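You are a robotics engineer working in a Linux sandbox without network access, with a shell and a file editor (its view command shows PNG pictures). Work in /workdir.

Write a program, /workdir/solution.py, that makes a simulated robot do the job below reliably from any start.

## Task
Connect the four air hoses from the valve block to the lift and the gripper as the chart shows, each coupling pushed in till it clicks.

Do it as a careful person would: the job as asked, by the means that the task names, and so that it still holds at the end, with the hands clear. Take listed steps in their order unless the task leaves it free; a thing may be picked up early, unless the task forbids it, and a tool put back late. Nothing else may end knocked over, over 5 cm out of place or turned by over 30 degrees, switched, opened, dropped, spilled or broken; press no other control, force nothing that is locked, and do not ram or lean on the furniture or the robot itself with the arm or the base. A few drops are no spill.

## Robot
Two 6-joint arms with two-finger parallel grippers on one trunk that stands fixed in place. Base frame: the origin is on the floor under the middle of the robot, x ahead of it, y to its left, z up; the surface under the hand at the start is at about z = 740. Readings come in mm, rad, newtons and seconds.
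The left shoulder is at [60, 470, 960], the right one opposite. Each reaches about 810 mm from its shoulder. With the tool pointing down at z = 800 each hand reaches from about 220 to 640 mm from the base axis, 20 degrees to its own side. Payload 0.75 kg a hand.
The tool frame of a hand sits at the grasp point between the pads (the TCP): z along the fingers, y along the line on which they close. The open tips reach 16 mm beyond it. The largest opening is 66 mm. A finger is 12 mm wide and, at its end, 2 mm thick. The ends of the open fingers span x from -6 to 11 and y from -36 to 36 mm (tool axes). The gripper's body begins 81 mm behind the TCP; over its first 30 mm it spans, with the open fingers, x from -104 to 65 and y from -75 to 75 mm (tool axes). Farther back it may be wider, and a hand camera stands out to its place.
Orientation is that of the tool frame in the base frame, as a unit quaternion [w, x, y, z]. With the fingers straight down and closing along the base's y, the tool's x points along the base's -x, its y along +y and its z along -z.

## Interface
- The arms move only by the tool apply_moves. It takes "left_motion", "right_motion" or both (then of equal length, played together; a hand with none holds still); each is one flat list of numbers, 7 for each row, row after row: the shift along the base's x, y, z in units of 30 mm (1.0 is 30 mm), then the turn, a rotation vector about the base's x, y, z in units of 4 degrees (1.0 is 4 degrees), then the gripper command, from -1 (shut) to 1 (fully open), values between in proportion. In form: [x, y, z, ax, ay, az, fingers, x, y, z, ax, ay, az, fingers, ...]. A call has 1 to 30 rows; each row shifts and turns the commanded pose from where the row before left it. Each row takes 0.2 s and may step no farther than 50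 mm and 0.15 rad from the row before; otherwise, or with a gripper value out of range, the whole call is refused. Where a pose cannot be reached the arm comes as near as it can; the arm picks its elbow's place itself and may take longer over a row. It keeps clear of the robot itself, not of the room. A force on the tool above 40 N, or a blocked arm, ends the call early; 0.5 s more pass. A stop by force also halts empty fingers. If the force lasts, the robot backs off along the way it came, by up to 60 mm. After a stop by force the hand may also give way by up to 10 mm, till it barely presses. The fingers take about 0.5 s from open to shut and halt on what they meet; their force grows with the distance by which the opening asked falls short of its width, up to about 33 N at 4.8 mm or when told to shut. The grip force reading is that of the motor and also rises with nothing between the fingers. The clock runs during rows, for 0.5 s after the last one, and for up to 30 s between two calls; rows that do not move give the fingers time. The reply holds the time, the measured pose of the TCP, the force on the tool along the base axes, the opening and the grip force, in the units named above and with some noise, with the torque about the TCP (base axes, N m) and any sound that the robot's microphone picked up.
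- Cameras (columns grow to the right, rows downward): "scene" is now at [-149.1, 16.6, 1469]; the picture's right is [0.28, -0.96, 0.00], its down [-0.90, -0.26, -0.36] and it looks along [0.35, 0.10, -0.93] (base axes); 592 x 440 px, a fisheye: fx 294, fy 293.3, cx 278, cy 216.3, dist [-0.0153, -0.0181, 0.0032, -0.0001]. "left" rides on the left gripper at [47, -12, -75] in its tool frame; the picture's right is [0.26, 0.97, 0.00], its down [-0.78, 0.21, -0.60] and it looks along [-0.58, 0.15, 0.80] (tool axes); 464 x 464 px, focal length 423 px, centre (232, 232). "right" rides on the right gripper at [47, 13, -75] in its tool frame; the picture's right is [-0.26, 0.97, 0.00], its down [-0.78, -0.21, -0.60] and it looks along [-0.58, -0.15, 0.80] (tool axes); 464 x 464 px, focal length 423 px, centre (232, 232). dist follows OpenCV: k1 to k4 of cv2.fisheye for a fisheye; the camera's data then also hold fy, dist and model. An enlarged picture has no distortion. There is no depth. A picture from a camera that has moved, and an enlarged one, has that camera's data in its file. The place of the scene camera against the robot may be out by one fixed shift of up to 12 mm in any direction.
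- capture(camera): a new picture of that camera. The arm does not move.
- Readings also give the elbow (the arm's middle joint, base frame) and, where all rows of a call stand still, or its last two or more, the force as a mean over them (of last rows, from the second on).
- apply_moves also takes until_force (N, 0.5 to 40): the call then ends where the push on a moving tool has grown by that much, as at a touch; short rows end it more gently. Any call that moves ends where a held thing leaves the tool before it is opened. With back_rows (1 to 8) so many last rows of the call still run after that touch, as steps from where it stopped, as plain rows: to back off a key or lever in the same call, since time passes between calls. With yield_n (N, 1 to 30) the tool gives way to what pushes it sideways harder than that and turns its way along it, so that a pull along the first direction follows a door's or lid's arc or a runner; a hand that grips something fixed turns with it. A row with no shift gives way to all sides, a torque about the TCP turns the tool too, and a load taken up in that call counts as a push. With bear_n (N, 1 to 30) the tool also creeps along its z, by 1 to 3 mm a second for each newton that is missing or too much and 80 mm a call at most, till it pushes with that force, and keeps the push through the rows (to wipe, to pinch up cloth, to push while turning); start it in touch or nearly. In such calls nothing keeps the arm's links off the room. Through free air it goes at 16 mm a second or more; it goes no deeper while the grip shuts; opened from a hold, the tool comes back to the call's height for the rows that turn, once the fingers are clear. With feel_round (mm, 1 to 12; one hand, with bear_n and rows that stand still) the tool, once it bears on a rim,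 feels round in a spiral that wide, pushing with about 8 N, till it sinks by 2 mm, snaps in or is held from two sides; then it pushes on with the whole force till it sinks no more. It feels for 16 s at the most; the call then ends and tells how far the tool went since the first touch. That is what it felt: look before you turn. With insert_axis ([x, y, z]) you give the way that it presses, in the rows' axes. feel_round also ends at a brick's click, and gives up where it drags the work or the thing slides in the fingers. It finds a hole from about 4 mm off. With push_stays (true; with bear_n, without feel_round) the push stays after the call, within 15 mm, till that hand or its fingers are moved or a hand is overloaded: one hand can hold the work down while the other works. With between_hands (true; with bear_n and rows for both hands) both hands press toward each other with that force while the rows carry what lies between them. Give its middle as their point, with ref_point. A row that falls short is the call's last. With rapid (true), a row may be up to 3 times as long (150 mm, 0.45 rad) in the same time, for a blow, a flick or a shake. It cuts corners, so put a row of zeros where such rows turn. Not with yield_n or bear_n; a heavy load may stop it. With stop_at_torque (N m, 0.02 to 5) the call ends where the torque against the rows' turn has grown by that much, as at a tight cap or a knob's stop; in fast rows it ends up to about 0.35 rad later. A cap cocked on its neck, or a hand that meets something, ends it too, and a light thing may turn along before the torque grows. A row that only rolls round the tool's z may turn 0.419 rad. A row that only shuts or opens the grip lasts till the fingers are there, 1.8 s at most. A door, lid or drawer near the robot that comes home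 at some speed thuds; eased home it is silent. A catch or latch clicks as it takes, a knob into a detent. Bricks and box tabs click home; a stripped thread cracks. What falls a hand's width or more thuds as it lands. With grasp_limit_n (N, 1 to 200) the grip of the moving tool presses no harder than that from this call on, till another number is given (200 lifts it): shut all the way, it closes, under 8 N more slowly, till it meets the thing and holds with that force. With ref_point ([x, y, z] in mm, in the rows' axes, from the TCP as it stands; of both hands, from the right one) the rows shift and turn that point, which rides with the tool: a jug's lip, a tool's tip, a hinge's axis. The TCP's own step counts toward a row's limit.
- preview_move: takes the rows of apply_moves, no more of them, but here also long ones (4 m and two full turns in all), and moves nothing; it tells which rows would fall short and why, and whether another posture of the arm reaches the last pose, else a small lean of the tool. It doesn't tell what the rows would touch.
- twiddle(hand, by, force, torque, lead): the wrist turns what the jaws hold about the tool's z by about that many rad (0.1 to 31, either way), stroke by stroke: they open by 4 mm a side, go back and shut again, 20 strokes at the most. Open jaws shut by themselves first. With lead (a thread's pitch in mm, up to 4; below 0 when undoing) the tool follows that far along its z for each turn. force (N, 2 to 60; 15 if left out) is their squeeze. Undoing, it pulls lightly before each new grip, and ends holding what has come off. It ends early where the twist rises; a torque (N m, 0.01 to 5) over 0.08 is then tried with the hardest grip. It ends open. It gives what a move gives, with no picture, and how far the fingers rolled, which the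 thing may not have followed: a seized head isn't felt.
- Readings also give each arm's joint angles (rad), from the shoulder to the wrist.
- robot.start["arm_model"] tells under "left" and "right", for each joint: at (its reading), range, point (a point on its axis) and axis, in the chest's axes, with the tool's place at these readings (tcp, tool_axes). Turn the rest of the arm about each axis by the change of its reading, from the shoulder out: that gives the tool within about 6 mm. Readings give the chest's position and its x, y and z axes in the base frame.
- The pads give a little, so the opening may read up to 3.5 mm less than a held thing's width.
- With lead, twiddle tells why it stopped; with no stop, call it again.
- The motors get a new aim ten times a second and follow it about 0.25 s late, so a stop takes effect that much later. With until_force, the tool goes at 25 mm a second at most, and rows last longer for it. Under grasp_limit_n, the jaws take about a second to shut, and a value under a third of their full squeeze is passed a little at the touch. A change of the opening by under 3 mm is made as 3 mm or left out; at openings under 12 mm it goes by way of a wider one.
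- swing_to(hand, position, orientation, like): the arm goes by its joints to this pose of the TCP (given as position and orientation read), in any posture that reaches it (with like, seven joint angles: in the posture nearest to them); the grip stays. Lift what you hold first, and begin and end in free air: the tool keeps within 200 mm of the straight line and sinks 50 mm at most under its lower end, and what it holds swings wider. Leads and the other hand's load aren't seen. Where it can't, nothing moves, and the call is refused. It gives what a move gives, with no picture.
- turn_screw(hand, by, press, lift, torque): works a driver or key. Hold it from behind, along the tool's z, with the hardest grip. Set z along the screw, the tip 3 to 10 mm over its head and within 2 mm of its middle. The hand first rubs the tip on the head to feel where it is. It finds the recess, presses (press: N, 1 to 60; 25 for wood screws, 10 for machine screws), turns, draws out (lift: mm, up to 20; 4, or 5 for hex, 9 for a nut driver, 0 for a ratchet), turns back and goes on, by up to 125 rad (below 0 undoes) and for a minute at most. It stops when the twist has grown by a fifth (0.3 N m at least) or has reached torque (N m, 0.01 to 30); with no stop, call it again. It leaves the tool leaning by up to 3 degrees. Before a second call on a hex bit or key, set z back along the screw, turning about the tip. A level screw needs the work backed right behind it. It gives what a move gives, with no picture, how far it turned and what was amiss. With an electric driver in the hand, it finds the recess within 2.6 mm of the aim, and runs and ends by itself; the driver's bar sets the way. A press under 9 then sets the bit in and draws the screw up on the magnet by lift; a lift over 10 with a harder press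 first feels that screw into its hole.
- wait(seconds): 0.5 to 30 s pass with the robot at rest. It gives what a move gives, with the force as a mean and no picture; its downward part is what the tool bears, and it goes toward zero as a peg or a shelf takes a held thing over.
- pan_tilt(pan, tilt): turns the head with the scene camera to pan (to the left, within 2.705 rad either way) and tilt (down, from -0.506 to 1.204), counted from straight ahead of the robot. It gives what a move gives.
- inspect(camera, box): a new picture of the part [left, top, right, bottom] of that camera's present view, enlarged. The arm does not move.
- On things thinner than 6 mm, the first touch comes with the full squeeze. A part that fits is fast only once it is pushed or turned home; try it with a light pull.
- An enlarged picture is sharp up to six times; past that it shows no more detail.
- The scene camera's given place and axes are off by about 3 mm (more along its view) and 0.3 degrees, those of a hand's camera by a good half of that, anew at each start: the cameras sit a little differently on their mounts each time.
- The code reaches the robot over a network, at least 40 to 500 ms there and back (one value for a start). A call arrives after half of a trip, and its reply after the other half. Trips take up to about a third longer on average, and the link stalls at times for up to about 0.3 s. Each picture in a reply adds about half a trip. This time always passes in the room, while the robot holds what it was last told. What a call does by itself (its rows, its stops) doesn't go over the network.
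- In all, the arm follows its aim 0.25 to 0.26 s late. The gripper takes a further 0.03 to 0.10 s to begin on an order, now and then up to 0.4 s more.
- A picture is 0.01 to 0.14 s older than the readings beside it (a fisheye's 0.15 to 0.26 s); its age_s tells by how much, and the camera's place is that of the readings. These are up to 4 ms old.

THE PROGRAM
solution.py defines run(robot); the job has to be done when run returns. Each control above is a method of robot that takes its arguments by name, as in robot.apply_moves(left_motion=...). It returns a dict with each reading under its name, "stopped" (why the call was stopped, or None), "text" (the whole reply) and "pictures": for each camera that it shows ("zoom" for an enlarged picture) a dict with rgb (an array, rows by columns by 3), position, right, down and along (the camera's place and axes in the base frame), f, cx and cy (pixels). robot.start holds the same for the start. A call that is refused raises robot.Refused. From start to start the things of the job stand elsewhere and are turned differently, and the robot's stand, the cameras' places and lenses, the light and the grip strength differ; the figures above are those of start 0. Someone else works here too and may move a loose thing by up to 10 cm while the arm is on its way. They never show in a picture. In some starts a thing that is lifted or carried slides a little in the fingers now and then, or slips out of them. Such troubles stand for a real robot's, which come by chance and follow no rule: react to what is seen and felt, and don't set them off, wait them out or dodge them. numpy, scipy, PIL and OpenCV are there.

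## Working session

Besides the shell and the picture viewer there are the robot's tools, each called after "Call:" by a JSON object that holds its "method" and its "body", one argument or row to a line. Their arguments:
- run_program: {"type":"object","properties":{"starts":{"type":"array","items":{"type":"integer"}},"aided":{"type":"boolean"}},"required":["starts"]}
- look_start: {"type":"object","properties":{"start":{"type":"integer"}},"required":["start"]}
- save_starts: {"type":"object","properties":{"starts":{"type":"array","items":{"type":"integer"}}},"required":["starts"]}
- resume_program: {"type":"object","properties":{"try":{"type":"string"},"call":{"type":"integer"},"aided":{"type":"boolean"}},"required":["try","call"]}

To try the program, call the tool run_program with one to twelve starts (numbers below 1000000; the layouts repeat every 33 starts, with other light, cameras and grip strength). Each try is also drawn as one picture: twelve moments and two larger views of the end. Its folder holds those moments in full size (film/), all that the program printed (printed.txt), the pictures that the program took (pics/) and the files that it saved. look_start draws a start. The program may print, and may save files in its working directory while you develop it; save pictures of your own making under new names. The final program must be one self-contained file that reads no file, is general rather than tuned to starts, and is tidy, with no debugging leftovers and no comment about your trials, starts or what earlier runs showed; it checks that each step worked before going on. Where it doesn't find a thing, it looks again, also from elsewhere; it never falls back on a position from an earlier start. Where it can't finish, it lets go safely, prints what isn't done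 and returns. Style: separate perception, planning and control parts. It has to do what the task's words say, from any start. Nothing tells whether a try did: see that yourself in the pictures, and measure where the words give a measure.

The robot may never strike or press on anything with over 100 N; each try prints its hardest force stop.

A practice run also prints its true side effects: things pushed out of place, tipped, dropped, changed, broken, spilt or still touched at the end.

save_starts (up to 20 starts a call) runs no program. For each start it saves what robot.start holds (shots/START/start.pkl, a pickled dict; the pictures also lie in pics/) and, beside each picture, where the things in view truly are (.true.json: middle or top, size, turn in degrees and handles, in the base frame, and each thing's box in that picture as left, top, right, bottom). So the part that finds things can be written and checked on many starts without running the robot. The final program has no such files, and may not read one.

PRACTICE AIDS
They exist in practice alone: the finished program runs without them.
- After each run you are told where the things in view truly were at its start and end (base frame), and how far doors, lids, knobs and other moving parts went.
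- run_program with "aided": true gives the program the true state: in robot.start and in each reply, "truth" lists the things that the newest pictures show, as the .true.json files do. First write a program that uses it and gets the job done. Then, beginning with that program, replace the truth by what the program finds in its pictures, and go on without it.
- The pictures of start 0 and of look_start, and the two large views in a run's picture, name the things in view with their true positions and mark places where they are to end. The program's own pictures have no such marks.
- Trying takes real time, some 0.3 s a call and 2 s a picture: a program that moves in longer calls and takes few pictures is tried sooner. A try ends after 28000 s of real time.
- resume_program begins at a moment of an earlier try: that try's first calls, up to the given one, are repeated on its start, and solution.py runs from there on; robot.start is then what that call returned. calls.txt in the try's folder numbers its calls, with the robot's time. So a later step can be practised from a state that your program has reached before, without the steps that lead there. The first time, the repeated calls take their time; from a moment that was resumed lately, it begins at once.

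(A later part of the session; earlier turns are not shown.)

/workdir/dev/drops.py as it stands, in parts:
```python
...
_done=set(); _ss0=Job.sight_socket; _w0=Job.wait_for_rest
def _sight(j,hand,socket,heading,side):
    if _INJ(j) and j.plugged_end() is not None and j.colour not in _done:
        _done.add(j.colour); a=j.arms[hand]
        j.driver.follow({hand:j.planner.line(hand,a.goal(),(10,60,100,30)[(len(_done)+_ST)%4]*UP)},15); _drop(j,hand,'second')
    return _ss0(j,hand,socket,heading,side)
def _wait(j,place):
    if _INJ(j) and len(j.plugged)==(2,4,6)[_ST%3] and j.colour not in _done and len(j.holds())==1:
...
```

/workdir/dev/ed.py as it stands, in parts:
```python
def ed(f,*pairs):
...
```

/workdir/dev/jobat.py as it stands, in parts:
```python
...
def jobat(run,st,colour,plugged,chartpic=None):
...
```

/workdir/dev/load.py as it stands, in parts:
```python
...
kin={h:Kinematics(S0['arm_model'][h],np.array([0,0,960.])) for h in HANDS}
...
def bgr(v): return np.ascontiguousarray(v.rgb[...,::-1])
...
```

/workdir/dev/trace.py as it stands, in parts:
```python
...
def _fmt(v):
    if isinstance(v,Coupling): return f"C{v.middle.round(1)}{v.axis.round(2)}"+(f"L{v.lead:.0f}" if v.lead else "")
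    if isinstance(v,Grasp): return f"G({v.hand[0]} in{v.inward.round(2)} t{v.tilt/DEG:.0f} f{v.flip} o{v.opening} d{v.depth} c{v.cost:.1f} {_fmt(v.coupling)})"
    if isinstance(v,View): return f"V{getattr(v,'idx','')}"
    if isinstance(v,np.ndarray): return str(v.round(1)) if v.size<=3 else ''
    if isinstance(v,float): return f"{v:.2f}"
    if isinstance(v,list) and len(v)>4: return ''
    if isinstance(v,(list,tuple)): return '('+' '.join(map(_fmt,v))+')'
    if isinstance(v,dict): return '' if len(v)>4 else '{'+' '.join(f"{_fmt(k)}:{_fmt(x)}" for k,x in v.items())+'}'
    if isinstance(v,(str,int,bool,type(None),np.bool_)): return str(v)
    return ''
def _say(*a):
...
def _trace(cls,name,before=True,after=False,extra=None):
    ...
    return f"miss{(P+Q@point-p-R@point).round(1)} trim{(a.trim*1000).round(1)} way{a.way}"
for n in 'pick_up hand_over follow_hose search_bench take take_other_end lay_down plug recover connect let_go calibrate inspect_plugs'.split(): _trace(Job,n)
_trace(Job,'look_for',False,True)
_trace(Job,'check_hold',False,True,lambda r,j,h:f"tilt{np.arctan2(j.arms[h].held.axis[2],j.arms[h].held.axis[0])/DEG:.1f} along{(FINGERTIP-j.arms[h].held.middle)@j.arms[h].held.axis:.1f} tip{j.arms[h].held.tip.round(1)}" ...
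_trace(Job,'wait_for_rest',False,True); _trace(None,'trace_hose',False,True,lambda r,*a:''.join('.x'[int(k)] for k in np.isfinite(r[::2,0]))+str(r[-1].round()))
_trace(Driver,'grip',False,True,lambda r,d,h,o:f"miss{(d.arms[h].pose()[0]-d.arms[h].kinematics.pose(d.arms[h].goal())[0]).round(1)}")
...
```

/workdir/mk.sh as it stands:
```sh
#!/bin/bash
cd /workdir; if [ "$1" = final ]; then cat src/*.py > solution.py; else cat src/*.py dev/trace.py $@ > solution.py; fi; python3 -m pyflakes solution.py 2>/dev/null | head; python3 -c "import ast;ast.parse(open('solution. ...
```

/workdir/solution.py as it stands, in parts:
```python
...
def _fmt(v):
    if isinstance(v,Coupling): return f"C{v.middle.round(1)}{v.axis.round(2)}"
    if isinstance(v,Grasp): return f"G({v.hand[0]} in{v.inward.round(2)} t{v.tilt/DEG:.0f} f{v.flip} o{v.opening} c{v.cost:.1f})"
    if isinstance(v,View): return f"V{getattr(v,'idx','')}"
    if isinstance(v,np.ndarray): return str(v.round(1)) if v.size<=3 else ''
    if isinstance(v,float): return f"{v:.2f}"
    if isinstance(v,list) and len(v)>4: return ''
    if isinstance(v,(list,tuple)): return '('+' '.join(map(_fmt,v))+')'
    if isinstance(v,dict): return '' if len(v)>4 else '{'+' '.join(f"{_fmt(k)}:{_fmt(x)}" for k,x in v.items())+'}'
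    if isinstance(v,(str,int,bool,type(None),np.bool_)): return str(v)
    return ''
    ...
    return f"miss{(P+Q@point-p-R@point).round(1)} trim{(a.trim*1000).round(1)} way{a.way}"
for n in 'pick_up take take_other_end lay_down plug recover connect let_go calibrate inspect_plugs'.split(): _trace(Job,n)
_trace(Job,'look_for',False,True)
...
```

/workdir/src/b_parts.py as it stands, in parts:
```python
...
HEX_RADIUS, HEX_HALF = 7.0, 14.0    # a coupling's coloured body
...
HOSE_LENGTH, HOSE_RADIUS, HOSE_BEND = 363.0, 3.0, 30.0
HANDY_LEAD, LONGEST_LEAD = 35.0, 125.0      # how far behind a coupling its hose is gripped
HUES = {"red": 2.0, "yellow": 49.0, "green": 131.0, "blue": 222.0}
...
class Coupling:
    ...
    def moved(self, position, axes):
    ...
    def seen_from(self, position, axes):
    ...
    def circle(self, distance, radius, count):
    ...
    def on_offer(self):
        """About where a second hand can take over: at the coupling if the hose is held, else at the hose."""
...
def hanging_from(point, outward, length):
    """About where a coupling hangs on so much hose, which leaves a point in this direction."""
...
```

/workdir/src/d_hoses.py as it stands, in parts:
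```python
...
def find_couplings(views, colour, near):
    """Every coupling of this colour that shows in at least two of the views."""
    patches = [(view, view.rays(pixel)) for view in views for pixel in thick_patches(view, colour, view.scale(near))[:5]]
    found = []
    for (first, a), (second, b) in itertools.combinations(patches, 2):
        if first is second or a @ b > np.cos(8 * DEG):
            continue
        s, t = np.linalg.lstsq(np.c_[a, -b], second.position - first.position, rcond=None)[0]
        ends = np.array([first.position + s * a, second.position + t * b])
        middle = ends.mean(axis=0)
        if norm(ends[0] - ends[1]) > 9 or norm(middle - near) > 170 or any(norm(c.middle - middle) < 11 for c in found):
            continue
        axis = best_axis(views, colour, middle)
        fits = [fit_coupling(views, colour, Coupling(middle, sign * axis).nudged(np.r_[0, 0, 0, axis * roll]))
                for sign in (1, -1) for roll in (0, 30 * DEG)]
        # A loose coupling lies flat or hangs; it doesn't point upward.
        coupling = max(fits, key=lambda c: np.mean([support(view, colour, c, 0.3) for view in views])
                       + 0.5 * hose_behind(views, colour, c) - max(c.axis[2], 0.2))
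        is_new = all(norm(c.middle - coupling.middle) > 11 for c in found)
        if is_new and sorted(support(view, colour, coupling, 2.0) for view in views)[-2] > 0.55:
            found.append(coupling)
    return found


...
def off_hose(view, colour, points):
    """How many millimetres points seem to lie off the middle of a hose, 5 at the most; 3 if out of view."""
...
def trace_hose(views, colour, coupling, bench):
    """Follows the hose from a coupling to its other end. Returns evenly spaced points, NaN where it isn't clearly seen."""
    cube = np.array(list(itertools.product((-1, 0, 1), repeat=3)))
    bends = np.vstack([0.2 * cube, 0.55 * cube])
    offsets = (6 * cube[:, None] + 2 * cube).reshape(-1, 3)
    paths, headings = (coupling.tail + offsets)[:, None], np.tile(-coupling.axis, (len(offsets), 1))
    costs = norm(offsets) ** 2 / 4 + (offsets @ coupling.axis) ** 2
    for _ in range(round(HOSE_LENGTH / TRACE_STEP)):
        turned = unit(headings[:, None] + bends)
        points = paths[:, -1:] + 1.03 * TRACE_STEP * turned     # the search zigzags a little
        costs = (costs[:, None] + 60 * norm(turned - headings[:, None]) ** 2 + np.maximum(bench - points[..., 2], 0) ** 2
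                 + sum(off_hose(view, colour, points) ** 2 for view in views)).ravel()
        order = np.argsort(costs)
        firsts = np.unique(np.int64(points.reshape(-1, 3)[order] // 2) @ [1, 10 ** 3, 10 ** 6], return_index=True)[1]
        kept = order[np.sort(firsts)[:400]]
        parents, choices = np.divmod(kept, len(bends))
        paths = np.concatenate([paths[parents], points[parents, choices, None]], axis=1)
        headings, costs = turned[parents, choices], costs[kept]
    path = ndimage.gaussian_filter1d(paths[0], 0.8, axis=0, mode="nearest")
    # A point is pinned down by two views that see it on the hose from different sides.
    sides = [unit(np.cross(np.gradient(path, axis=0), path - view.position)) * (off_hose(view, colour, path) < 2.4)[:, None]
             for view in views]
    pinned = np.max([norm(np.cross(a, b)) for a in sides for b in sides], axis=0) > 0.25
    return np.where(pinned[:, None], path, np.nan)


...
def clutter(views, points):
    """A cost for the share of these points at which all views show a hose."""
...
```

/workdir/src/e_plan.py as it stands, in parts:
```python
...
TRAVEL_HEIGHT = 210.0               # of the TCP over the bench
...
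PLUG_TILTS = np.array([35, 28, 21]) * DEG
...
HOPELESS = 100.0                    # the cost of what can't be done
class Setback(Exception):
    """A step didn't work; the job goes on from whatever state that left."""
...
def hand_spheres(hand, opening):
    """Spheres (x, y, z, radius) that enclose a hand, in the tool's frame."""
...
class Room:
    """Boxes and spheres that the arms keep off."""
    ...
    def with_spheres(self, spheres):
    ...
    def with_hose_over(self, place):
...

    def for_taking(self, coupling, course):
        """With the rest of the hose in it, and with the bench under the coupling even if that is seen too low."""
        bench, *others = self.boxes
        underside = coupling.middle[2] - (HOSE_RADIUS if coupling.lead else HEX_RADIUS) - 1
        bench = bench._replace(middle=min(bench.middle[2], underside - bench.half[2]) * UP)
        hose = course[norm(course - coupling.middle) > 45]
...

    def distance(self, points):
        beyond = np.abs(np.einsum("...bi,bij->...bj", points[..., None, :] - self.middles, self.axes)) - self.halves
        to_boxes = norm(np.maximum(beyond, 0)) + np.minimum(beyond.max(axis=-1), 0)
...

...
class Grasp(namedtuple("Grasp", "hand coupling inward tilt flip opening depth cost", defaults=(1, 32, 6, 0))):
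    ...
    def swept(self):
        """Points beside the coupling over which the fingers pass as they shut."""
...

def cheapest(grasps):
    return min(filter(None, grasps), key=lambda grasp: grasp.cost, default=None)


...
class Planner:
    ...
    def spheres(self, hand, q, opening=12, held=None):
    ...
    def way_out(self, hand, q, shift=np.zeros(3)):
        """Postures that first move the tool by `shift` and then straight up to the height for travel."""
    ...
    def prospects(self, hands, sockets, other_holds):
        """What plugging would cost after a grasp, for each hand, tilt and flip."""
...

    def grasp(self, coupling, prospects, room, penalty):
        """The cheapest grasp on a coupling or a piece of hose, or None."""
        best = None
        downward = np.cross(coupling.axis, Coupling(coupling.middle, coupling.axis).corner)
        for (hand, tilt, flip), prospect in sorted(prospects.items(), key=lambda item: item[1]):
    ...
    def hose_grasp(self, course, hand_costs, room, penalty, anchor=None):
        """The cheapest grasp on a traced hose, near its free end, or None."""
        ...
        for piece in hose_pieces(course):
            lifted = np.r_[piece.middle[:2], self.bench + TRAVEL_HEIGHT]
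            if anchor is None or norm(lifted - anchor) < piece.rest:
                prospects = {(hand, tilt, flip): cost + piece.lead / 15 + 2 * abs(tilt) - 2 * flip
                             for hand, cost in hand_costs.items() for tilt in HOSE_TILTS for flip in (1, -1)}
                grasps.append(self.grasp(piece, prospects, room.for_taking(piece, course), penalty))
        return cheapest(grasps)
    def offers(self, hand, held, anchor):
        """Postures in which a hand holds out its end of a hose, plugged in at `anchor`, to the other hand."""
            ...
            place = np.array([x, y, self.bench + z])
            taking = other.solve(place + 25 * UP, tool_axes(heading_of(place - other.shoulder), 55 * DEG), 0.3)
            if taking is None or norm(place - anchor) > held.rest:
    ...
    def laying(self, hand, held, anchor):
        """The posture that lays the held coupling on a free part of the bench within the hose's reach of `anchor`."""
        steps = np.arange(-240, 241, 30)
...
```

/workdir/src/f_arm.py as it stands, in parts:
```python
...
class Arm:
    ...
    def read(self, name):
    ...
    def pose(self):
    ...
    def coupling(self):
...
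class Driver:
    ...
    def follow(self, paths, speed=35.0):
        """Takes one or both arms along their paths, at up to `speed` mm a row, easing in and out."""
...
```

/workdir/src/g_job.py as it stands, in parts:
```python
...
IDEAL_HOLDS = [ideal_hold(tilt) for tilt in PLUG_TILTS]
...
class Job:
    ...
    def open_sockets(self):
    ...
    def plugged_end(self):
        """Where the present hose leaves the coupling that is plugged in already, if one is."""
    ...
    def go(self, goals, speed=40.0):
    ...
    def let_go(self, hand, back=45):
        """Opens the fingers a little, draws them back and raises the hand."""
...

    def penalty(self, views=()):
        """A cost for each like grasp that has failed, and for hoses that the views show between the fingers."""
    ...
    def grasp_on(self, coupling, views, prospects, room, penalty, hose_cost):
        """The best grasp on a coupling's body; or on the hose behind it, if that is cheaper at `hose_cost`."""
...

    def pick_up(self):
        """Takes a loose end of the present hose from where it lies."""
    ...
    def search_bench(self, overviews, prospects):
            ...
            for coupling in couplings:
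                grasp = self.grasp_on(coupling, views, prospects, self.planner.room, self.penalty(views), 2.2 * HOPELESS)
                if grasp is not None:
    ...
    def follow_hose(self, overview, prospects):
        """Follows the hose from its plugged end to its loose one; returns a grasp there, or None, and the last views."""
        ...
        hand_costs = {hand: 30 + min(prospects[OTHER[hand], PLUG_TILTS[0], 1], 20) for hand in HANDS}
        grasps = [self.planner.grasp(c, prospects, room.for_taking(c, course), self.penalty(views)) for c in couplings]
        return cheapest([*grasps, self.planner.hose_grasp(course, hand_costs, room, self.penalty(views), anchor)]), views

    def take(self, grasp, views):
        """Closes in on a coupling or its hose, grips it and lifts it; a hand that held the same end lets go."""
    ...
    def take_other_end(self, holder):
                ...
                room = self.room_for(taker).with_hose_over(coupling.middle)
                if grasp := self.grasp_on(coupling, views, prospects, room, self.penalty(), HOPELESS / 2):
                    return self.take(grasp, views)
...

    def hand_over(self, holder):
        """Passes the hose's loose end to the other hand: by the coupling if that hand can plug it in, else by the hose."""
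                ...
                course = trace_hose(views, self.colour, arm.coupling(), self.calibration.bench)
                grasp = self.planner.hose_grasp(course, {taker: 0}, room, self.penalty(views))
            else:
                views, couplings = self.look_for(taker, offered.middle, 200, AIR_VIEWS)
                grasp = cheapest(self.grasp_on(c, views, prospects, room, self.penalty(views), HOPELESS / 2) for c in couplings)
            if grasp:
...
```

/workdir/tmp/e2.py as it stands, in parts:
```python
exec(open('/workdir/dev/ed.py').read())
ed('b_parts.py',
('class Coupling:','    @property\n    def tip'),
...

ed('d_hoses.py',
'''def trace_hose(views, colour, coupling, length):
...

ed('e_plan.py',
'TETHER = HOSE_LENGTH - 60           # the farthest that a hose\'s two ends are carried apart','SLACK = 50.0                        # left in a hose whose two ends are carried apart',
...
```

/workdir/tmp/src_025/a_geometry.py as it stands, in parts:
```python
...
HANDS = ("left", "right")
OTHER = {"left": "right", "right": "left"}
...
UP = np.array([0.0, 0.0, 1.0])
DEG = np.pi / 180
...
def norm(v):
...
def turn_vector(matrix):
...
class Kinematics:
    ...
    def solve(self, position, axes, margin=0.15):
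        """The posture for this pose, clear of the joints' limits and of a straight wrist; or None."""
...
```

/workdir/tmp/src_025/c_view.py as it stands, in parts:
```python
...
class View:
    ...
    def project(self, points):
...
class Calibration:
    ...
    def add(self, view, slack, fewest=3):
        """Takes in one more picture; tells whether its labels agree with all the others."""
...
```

```bash
cd /workdir && grep -c "def hand_over\|def follow_hose" src/g_job.py && python3 - <<'EOF'
s=open('/workdir/dev/trace.py').read()
if 'hand_over' not in s:
    s=s.replace('''return f"C{v.middle.round(1)}{v.axis.round(2)}"''','''return f"C{v.middle.round(1)}{v.axis.round(2)}"+(f"L{v.lead:.0f}" if v.lead else "")''')
    s=s.replace('''o{v.opening} c{v.cost:.1f})"''','''o{v.opening} d{v.depth} c{v.cost:.1f} {_fmt(v.coupling)})"''')
    s=s.replace("'pick_up take ","'pick_up hand_over follow_hose search_bench take ")
    s=s.replace("_trace(Job,'wait_for_rest',False,True)","_trace(Job,'wait_for_rest',False,True); _trace(None,'trace_hose',False,True,lambda r,*a:''.join('.x'[int(k)] for k in np.isfinite(r[::2,0]))+str(r[-1].round()))")
    open('/workdir/dev/trace.py','w').write(s)
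EOF
cat > dev/fetchtest.py <<'EOF'
exec(open('/workdir/dev/jobat.py').read())
import time
G=lambda g: g and f"{g.hand[0]} L{g.coupling.lead:.0f} {g.coupling.middle.round()} z{g.pose()[1][:,2]} t{g.tilt/DEG:.0f} f{g.flip} o{g.opening} d{g.depth} c{g.cost:.1f}"
cases=[(105,'yellow',('lift',1),[45,48,49,50],[]),(105,'green',('lift',0),[179,182,183,184,185],['yellow']),
(106,'red',('gripper',0),[36,39,40,41],[]),(106,'blue',('gripper',1),[86,89,90,91,92,93,94],['red']),(106,'yellow',('valve',0),[239,243,244,245],['red','blue']),
(109,'yellow',('lift',1),[38,41,42,43,44],[]),(109,'green',('lift',0),[153,156,157,158],['yellow']),(102,'red',('gripper',0),[268,271,272,273],['yellow','green'])]
for st,col,port,ids,done in cases:
    job,V,log=jobat(25,st,col,[port]+done); vs=[V[i] for i in ids]; pl=job.planner; t=time.process_time()
    def look(spot):
        cs=[c for c in find_couplings(vs[1:],col,spot) if c.axis[2]>-.95]; return vs[1:],cs
    job.look_on_bench=look
    P=pl.prospects(HANDS,job.open_sockets(),IDEAL_HOLDS)
    g,_=job.follow_hose(vs[0],P)
    print(st,col,[round(P[h,PLUG_TILTS[0],1],1) for h in HANDS],G(g),round(time.process_time()-t,1))
    for k in range(4):
        if not g or (not g.coupling.lead and g.cost<50): break
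        held=g.coupling.seen_from(*g.pose()); h=g.hand; t=time.process_time(); g=None
        for q in itertools.islice(pl.offers(h,held,job.plugged_end()),3):
            o=held.moved(*kin[h].pose(q)).on_offer(); room=pl.room.with_spheres(pl.spheres(h,q))
            g=pl.grasp(o,pl.prospects([OTHER[h]],job.open_sockets(),IDEAL_HOLDS),room,lambda g:0)
            if not g or g.cost>50:
                w=held.moved(*kin[h].pose(q)); n=int(held.lead/5)
                course=np.vstack([np.linspace(o.tail,w.middle,n+1),[hanging_from(w.middle,-w.axis,s).tail for s in np.arange(5,150,5)]])
                g=pl.hose_grasp(course,{OTHER[h]:50},room,lambda g:0,job.plugged_end())
            print('    offer',o.middle.round(),o.axis,'->',G(g),round(time.process_time()-t,1))
            if g: break
EOF
python3 dev/fetchtest.py
```

```text
2
105 yellow [np.float64(0.4), np.float64(0.7)] l L35 [393. 107. 846.] z[-0.52 -0.59 -0.61] t0 f1 o32 d10 c34.2 6.0
    offer [450. 120. 954.] [-0.06  0.18 -0.98] -> r L0 [450. 120. 954.] z[ 0.14  0.89 -0.43] t35 f1 o32 d6 c4.5 0.1
105 green [np.float64(1.1), np.float64(0.4)] l L80 [507.  66. 808.] z[ 0.36 -0.12 -0.92] t0 f-1 o32 d10 c42.2 2.9
    offer [410. 160. 924.] [ 0.02  0.05 -1.  ] -> r L0 [410. 160. 924.] z[ 0.59  0.61 -0.53] t35 f1 o32 d6 c4.4 0.2
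106 red [np.float64(2.1), np.float64(0.4)] r L65 [ 504. -137.  772.] z[-0.06  0.   -1.  ] t25 f1 o32 d10 c39.1 4.1
    offer [ 410. -160.  924.] [-0.01 -0.02 -1.  ] -> l L0 [ 410. -160.  924.] z[ 0.58 -0.59 -0.57] t35 f1 o32 d6 c5.9 0.1
106 blue [np.float64(0.6), np.float64(1.3)] l L0 [ 439. -102.  806.] z[ 0.21 -0.54 -0.81] t35 f1 o32 d6 c4.9 6.3
106 yellow [np.float64(0.4), np.float64(0.9)] r L125 [324.   0. 816.] z[ 0.06  0.68 -0.73] t25 f1 o32 d10 c41.1 4.2
109 yellow [np.float64(0.4), np.float64(1.8)] None 4.3
109 green [np.float64(1.0), np.float64(0.5)] r L35 [552.  36. 814.] z[ 0.35  0.54 -0.76] t-25 f1 o32 d6 c40.0 4.0
102 red [np.float64(1.3), np.float64(0.4)] r L65 [446. -23. 809.] z[ 0.19  0.91 -0.37] t25 f1 o32 d10 c38.0 4.0
    offer [ 410. -160.  924.] [-0.01 -0.02 -1.  ] -> l L0 [ 410. -160.  924.] z[ 0.58 -0.59 -0.57] t35 f1 o32 d6 c5.1 0.2
```

```bash
cd /workdir && cat > tmp/e3.py <<'EOF'
exec(open('/workdir/dev/ed.py').read())
ed('d_hoses.py',
('        costs = (costs[:, None] + 60','        order = np.argsort'),
'''        costs = np.ravel(costs[:, None] + 4 * np.mean([off_hose(view, colour, points) ** 2 for view in views], axis=0)
                         + 60 * norm(turned - headings[:, None]) ** 2 + np.maximum(bench - points[..., 2], 0) ** 2)
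''',
'''        headings, costs = turned[parents, choices], costs[kept]
''','''        doubles_back = np.any(norm(paths[:, :-4] - paths[:, -1:]) < 8, axis=1)
        headings, costs = turned[parents, choices], costs[kept] + 100 * doubles_back
''')
ed('e_plan.py',
('            taking = other.solve(','                continue\n            for swing, lean, roll'),
'''            if not 480 < norm(place - other.shoulder) < 700 or norm(place - anchor) > held.rest:
''')
EOF
python3 tmp/e3.py; python3 dev/fetchtest.py | sed 's/np.float64//g'
```

```text
105 yellow [(0.4), (0.7)] l L95 [526. 144. 800.] z[ 0.44 -0.25 -0.87] t0 f1 o32 d10 c38.3 5.3
    offer [330.  40. 869.] [-0.    0.03 -1.  ] -> r L0 [330.  40. 869.] z[-0.    0.83 -0.55] t35 f1 o32 d6 c3.8 0.7
105 green [(1.1), (0.4)] l L65 [513.  53. 814.] z[ 0.37 -0.16 -0.92] t0 f-1 o32 d10 c43.0 3.3
    offer [330.  80. 924.] [-0.07  0.06 -1.  ] -> r L0 [330.  80. 924.] z[-0.04  0.85 -0.52] t35 f1 o32 d6 c3.8 1.0
106 red [(2.1), (0.4)] r L80 [ 491. -136.  778.] z[-0.32  0.28 -0.9 ] t0 f1 o22 d10 c43.9 4.7
    offer [290. -80. 894.] [-0.   -0.04 -1.  ] -> l L0 [290. -80. 894.] z[-0.   -0.84 -0.54] t35 f1 o32 d6 c5.3 0.7
106 blue [(0.6), (1.3)] l L0 [ 439. -102.  806.] z[ 0.21 -0.54 -0.81] t35 f1 o32 d6 c4.9 6.4
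106 yellow [(0.4), (0.9)] r L125 [324.   0. 816.] z[ 0.06  0.68 -0.73] t25 f1 o32 d10 c41.1 3.9
    offer [370.  -0. 869.] [-0.02  0.01 -1.  ] -> l L0 [370.  -0. 869.] z[ 0.7  -0.4  -0.59] t35 f1 o32 d6 c3.5 0.5
109 yellow [(0.4), (1.8)] None 4.2
109 green [(1.0), (0.5)] l L80 [556.  55. 802.] z[ 0.45 -0.41 -0.8 ] t25 f1 o32 d3 c47.9 5.9
    offer [370.  80. 895.] [-0.    0.01 -1.  ] -> r L0 [370.  80. 895.] z[-0.    0.83 -0.56] t35 f1 o32 d6 c4.0 0.8
102 red [(1.3), (0.4)] r L65 [446. -23. 809.] z[ 0.19  0.91 -0.37] t25 f1 o32 d10 c38.0 4.1
    offer [330.   0. 954.] [-0.01 -0.02 -1.  ] -> l L0 [330.   0. 954.] z[-0.01 -0.83 -0.56] t35 f1 o32 d6 c4.3 1.3
```

```bash
cd /workdir && cat > tmp/e4.py <<'EOF'
exec(open('/workdir/dev/ed.py').read())
ed('b_parts.py','HANDY_LEAD, LONGEST_LEAD = 35.0, 125.0 ','HANDY_LEAD, LONGEST_LEAD = 35.0, 215.0 ')
ed('e_plan.py',
'< 700 or norm(place - anchor) > held.rest:','< 700 or norm(place - anchor) > held.rest or self.room.distance(place) < 45:',
'self.bench + TRAVEL_HEIGHT]\n            if anchor is None or norm(lifted - anchor) < piece.rest:','self.bench + TRAVEL_HEIGHT - 10]\n            if anchor is None or norm(lifted - anchor) < piece.rest:',
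'cost + piece.lead / 15 +','cost + (piece.lead / 35) ** 2 +',
'''within the hose's reach of `anchor`."""''','''within the hose's reach of `anchor`; or None."""',
'        raise Setback("no free place to lay the hose down")\n','        return None\n')
ed('g_job.py',
('        way_in = self.planner.way_out(hand, q)[::-1]','        self.let_go(hand)\n\n    # ---- Plugging'),
'''        if q is not None:
            way_in = self.planner.way_out(hand, q)[::-1]
            self.go({hand: way_in[0]})
            self.driver.follow({hand: way_in}, 15)
''')
EOF
python3 tmp/e4.py; python3 dev/fetchtest.py | sed 's/np.float64//g' | grep -A2 "109 yellow"
cat > dev/regrasp.py <<'EOF'
exec(open('/workdir/dev/jobat.py').read())
from multiprocessing import Pool
import time
def one(d):
    run,st=map(int,re.findall(r'\d+',d.split('/')[-1])); out=[]; done=[]; col=None
    for l in open(d+'/trace.txt'):
        if m:=re.search(r'connect +(\w+)',l):
            if col: done.append(col)
            col=m[1]; job,V,log=jobat(run,st,col,done); k=0
        if 'SETBACK' in l: k=9
        if m:=re.search(r'look_for +(\w+) \[(.*?)\] (\d+).*-> \(\((V.*?)\) \(C',l):
            k+=1
            if k>2: continue
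            vs=[V[int(x[1:])] for x in m[4].split()]; pl=job.planner
            cs=find_couplings(vs,col,np.array(m[2].split(),float)); t=time.process_time()
            if m[3]=='240':
                P=pl.prospects(HANDS,job.open_sockets(),IDEAL_HOLDS); gs=[job.grasp_on(c,vs,P,pl.room,job.penalty(vs),220) for c in cs]
            else:
                P=pl.prospects([m[1]],job.open_sockets(),IDEAL_HOLDS); gs=[job.grasp_on(c,vs,P,pl.room.with_hose_over(c.middle),job.penalty(),50) for c in cs]
            g=cheapest(gs); out.append(f" {col[0]}"+(f"{g.cost:.0f}"+'L'*bool(g.coupling.lead) if g else 'None'))
        if (m:=re.search(r' take +G.* c([\d.]+)',l)) and k<=2: out.append(f"/{float(m[1]):.0f}")
    return f"{run}/{st}:"+''.join(out)
with Pool(6) as p: print('\n'.join(p.map(one,sorted(glob.glob('/workdir/runs/02[45]_start*')))))
EOF
nproc; OMP_NUM_THREADS=1 timeout 560 python3 dev/regrasp.py
```

```text
109 yellow [(0.4), (1.8)] None 4.5
109 green [(1.0), (0.5)] l L80 [556.  55. 802.] z[ 0.45 -0.41 -0.8 ] t25 f1 o32 d3 c47.9 5.8
    offer [370.  80. 895.] [-0.    0.01 -1.  ] -> r L0 [370.  80. 895.] z[-0.    0.83 -0.56] t35 f1 o32 d6 c4.0 0.8
2
24/1: y4/6 y4/4 g6/6 g4/4 r4/4 r4/4 b6/7 b6/5
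24/12: r4/4 r4/4 b5/6 b5/5
24/13: r3/3 r4/4 b7/4 b4/4 y4/4 y5/5 g4/5 g5/5
24/16: r4/4 r5/5 b7 b7/7 y4/5 y5/5 g4/5 g5/5
24/19: r3/3 r4/4 b4/6 b4/4 y4/6 y5/5 g7/7 g5/7
24/21:
24/23: r4/4 r4/4 b105/9 b19/6 y4/4 y4/4 g6/6
24/25: y4/5 y4/4 g4/4 g5/5 r4/4 r4/4 b7/6 b6/6
24/27: r3/3
24/28: r4/6 r4/4 b5/5 b5/5 y4/4 y4/4 g4/5 g5/5
24/32: r19/9 r54L/8
24/4: y4/4 y4/4 g4/4 g5/5 r4/5 r4/5 b4/4
25/102: y4/3 y4/4 g4 g4 r4 r4
25/104: r3/4 r4/4 b6/8 b5/5 y4 y4 g4/4 g5/4
25/105: y4/4 y4/4 g4/4 g4/4
25/106: r3/5 r4/4 b4/4 b5/5 y4/4 y5/5
25/108: r5/4 r6/6 b104/105 y4/6 y5/5 g4/5 g5/4
25/109: y3/4 y4/4 g5/3 g4/4
25/12: r4/4 r4/4 b4/5 b5/5 y4 y4 g10/9 g5/4 y205/5
25/19: r3/3 r4/4 b4/4 b4/4 y4/4 y5/5 g204/7 g5/7
25/21: r3/3 r4/4 b4/5 b5/5 y4 y4/5 g6/6 g5/5
25/27: r202/3 r4/4 b3 b3/6 y4/4 y5/5 g5/6 g5/5
25/32: r19/10 r54L/8 b104/105 b19/104
25/4: y4/4 y4/4 g4/4 g5/5 r4/4 r4/5 b4/4 b5/5  File "/workdir/tmp/e4.py", line 15
    ''')
    ^
SyntaxError: unterminated triple-quoted string literal (detected at line 15)
```

```bash
cd /workdir && sed -i "s/; or None.\"\"\"',/; or None.\"\"\"''',/" tmp/e4.py && python3 tmp/e4.py; cat > tmp/t.py <<'EOF'
exec(open('/workdir/dev/jobat.py').read())
ims=[]
for st,col,done in ((27,'red',[]),(19,'green',['red','blue','yellow'])):
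    job,V,log=jobat(25,st,col,done); pl=job.planner; on=False
    for l in open(f'/workdir/runs/025_start{st}/trace.txt'):
        if 'connect' in l: on=col in l
        if on and (m:=re.search(r'look_for +(\w+) \[(.*?)\] (\d+).*-> \(\((V.*?)\) \(C',l)): break
    vs=[V[int(x[1:])] for x in m[4].split()]; cs=find_couplings(vs,col,np.array(m[2].split(),float))
    P=pl.prospects(HANDS,job.open_sockets(),IDEAL_HOLDS); I=[bgr(v).copy() for v in vs[-2:]]
    for c,k in zip(cs,((255,0,255),(255,255,0))):
        course=trace_hose(vs,col,c,pl.bench-4); print(c.middle,c.axis,len(vs),course[::8,2])
        for cc in (course,course[:0]):
            g=pl.grasp(c,P,pl.room.for_taking(c,cc),job.penalty(vs)); print('   ',g and g.cost)
        for v,im in zip(vs[-2:],I):
            for p in v.project(course[np.isfinite(course[:,0])]): cv2.circle(im,tuple(np.int32(p)),1,k,-1)
    ims+=I
cv2.imwrite('/workdir/tmp/a.png',np.hstack(ims))
EOF
python3 tmp/t.py
```

```text
[ 200.59 -356.39  752.92] [-0.71 -0.07 -0.7 ] 4 [   nan 744.44 743.88    nan 744.05    nan 762.56    nan    nan 853.65]
    204.14047924984817
    201.9008303979755
[ 203.49 -306.5   751.8 ] [-0.8   0.09  0.59] 4 [746.68 745.34 743.1     nan    nan 743.7     nan 745.67 746.02 753.14]
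    201.85477458468407
    201.85477458468407
[ 273.06 -289.72  745.4 ] [-0.89 -0.45  0.05] 2 [   nan    nan    nan 742.81 742.57    nan 741.96    nan 769.3  805.63]
    None
    6.998537958499625
[ 249.26 -243.75  745.11] [-0.89 -0.46  0.06] 2 [   nan    nan    nan 741.72    nan 742.44    nan    nan 745.9  743.12]
    203.57859746730782
    203.57859746730782
```

```bash
cd /workdir && cat > tmp/e5.py <<'EOF'
exec(open('/workdir/dev/ed.py').read())
ed('e_plan.py',
('    def for_taking(','    def distance('),
'''    def with_bench_under(self, coupling):
        """For a coupling that is seen a little too low: it can't lie in the bench."""
        bench, *others = self.boxes
        underside = coupling.middle[2] - (HOSE_RADIUS if coupling.lead else HEX_RADIUS) - 1
        return Room([bench._replace(middle=min(bench.middle[2], underside - bench.half[2]) * UP), *others], self.spheres)

''',
'''        best = None
        downward''','''        best, room = None, room.with_bench_under(coupling)
        downward''',
'room.for_taking(piece, course), penalty','room, penalty',
'''

def cheapest(''','''
    def brushes(self, course):
        """Whether the hand touches a farther part of the traced hose."""
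        (position, axes), spheres = self.pose(), hand_spheres(self.hand, self.opening)
        points = (course[norm(course - self.coupling.middle) > 45] - position) @ axes
        return np.any(norm(points[:, None] - spheres[:, :3]) < spheres[:, 3] + 5)


def cheapest(''')
ed('g_job.py',
('    def penalty(','    def pick_up('),
'''    def penalty(self, views, course):
        """A cost for each like grasp that has failed, and for hoses between the fingers or in the hand's way."""
        def cost(grasp):
            position, axes = grasp.pose()
            repeats = sum(norm(position - p) < 20 and norm(turn_vector(axes @ a.T)) < 25 * DEG for p, a in self.failed_grasps)
            lies = grasp.coupling.middle[2] < self.calibration.bench + 120
            return 5 * repeats + (clutter(views, grasp.swept()) if lies and views else 6 * grasp.brushes(course))
        return cost

    def grasp_on(self, coupling, views, prospects, room, hose_cost):
        """The best grasp on a coupling's body; or on the hose behind it, if that is cheaper at `hose_cost`."""
        course = trace_hose(views, self.colour, coupling, self.calibration.bench - 4)
        penalty = self.penalty(views, course)
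        grasp = self.planner.grasp(coupling, prospects, room, penalty)
        if grasp and grasp.cost < hose_cost:
            return grasp
        hand_costs = {hand: hose_cost for hand, *_ in prospects}
        return cheapest([grasp, self.planner.hose_grasp(course, hand_costs, room, penalty, self.plugged_end())])

''',
'self.planner.room, self.penalty(views), 2.2','self.planner.room, 2.2',
('        grasps = [self.planner.grasp(c, prospects, room.for_taking','    def take(self'),
'''        penalty = self.penalty(views, course)
        grasps = [self.planner.grasp(coupling, prospects, room, penalty) for coupling in couplings]
        return cheapest([*grasps, self.planner.hose_grasp(course, hand_costs, room, penalty, anchor)]), views

''',
'room, self.penalty(), HOPELESS / 2','room, HOPELESS / 2',
'{taker: 0}, room, self.penalty(views))','{taker: 0}, room, self.penalty(views, course))',
'room, self.penalty(views), HOPELESS / 2','room, HOPELESS / 2')
EOF
python3 tmp/e5.py; ./mk.sh dev/drops.py; sed -i 's/job.penalty(vs),//; s/job.penalty(),//; s/Pool(6)/Pool(2)/; s/02\[45\]/025/' dev/regrasp.py; OMP_NUM_THREADS=1 timeout 560 python3 dev/regrasp.py;  python3 dev/fetchtest.py | sed 's/np.float64//g' | grep -v offer | cut -c1-120
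```

```text
25/102: y4/3 y4/4 g4 g4 r4 r4
25/104: r3/4 r4/4 b6/8 b5/5 y4 y4 g4/4 g5/4
25/105: y4/4 y4/4 g4/4 g4/4
25/106: r3/5 r4/4 b4/4 b5/5 y4/4 y5/5
25/108: r4/4 r6/6 b104/105 y4/6 y5/5 g4/5 g5/4
25/109: y3/4 y4/4 g3/3 g4/4
25/12: r4/4 r4/4 b4/5 b5/5 y4 y4 g10/9 g5/4 y4/5
25/19: r3/3 r4/4 b4/4 b4/4 y4/4 y5/5 g7/7 g5/7
25/21: r3/3 r4/4 b4/5 b5/5 y4 y4/5 g6/6 g5/5
25/27: r202/3 r4/4 b3 b3/6 y4/4 y5/5 g5/6 g5/5
25/32: r19/10 r52L/8 b104/105 b19/104
25/4: y4/4 y4/4 g4/4 g5/5 r4/4 r4/5 b4/4 b5/5
105 yellow [(0.4), (0.7)] l L95 [526. 144. 800.] z[ 0.77 -0.39 -0.5 ] t0 f1 o32 d10 c39.3 4.7
105 green [(1.1), (0.4)] l L65 [513.  53. 814.] z[ 0.37 -0.16 -0.92] t0 f-1 o32 d10 c42.1 3.7
106 red [(2.1), (0.4)] r L80 [ 491. -136.  778.] z[-0.32  0.28 -0.9 ] t0 f1 o22 d10 c43.8 5.3
106 blue [(0.6), (1.3)] l L0 [ 439. -102.  806.] z[ 0.21 -0.54 -0.81] t35 f1 o32 d6 c4.9 6.7
106 yellow [(0.4), (0.9)] r L80 [353. -13. 782.] z[-0.04  0.53 -0.85] t25 f1 o32 d10 c38.0 3.8
109 yellow [(0.4), (1.8)] None 4.2
109 green [(1.0), (0.5)] l L65 [564.  41. 803.] z[ 0.23 -0.4  -0.89] t25 f1 o32 d3 c47.3 6.1
102 red [(1.3), (0.4)] r L50 [445. -23. 794.] z[-0.    0.74 -0.68] t25 f1 o32 d10 c35.6 4.5
```

```bash
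cd /workdir && python3 - <<'EOF'
s=open('/workdir/dev/drops.py').read()
s=s.replace("""        _done.add(j.colour); a=j.arms[hand]
""","""        _done.add(j.colour); a=j.arms[hand]
        if (len(_done)+_ST)%3==0 and _ST>109 or _ST<=109 and len(_done)==3:
            a.firm=False; _say('INJECT unfit'); _G['sb']=_G.get('sb',0)-1; raise Setback('unfit for practice')
""")
open('/workdir/dev/drops.py','w').write(s)
EOF
./mk.sh dev/drops.py
```

```text
(no output)
```

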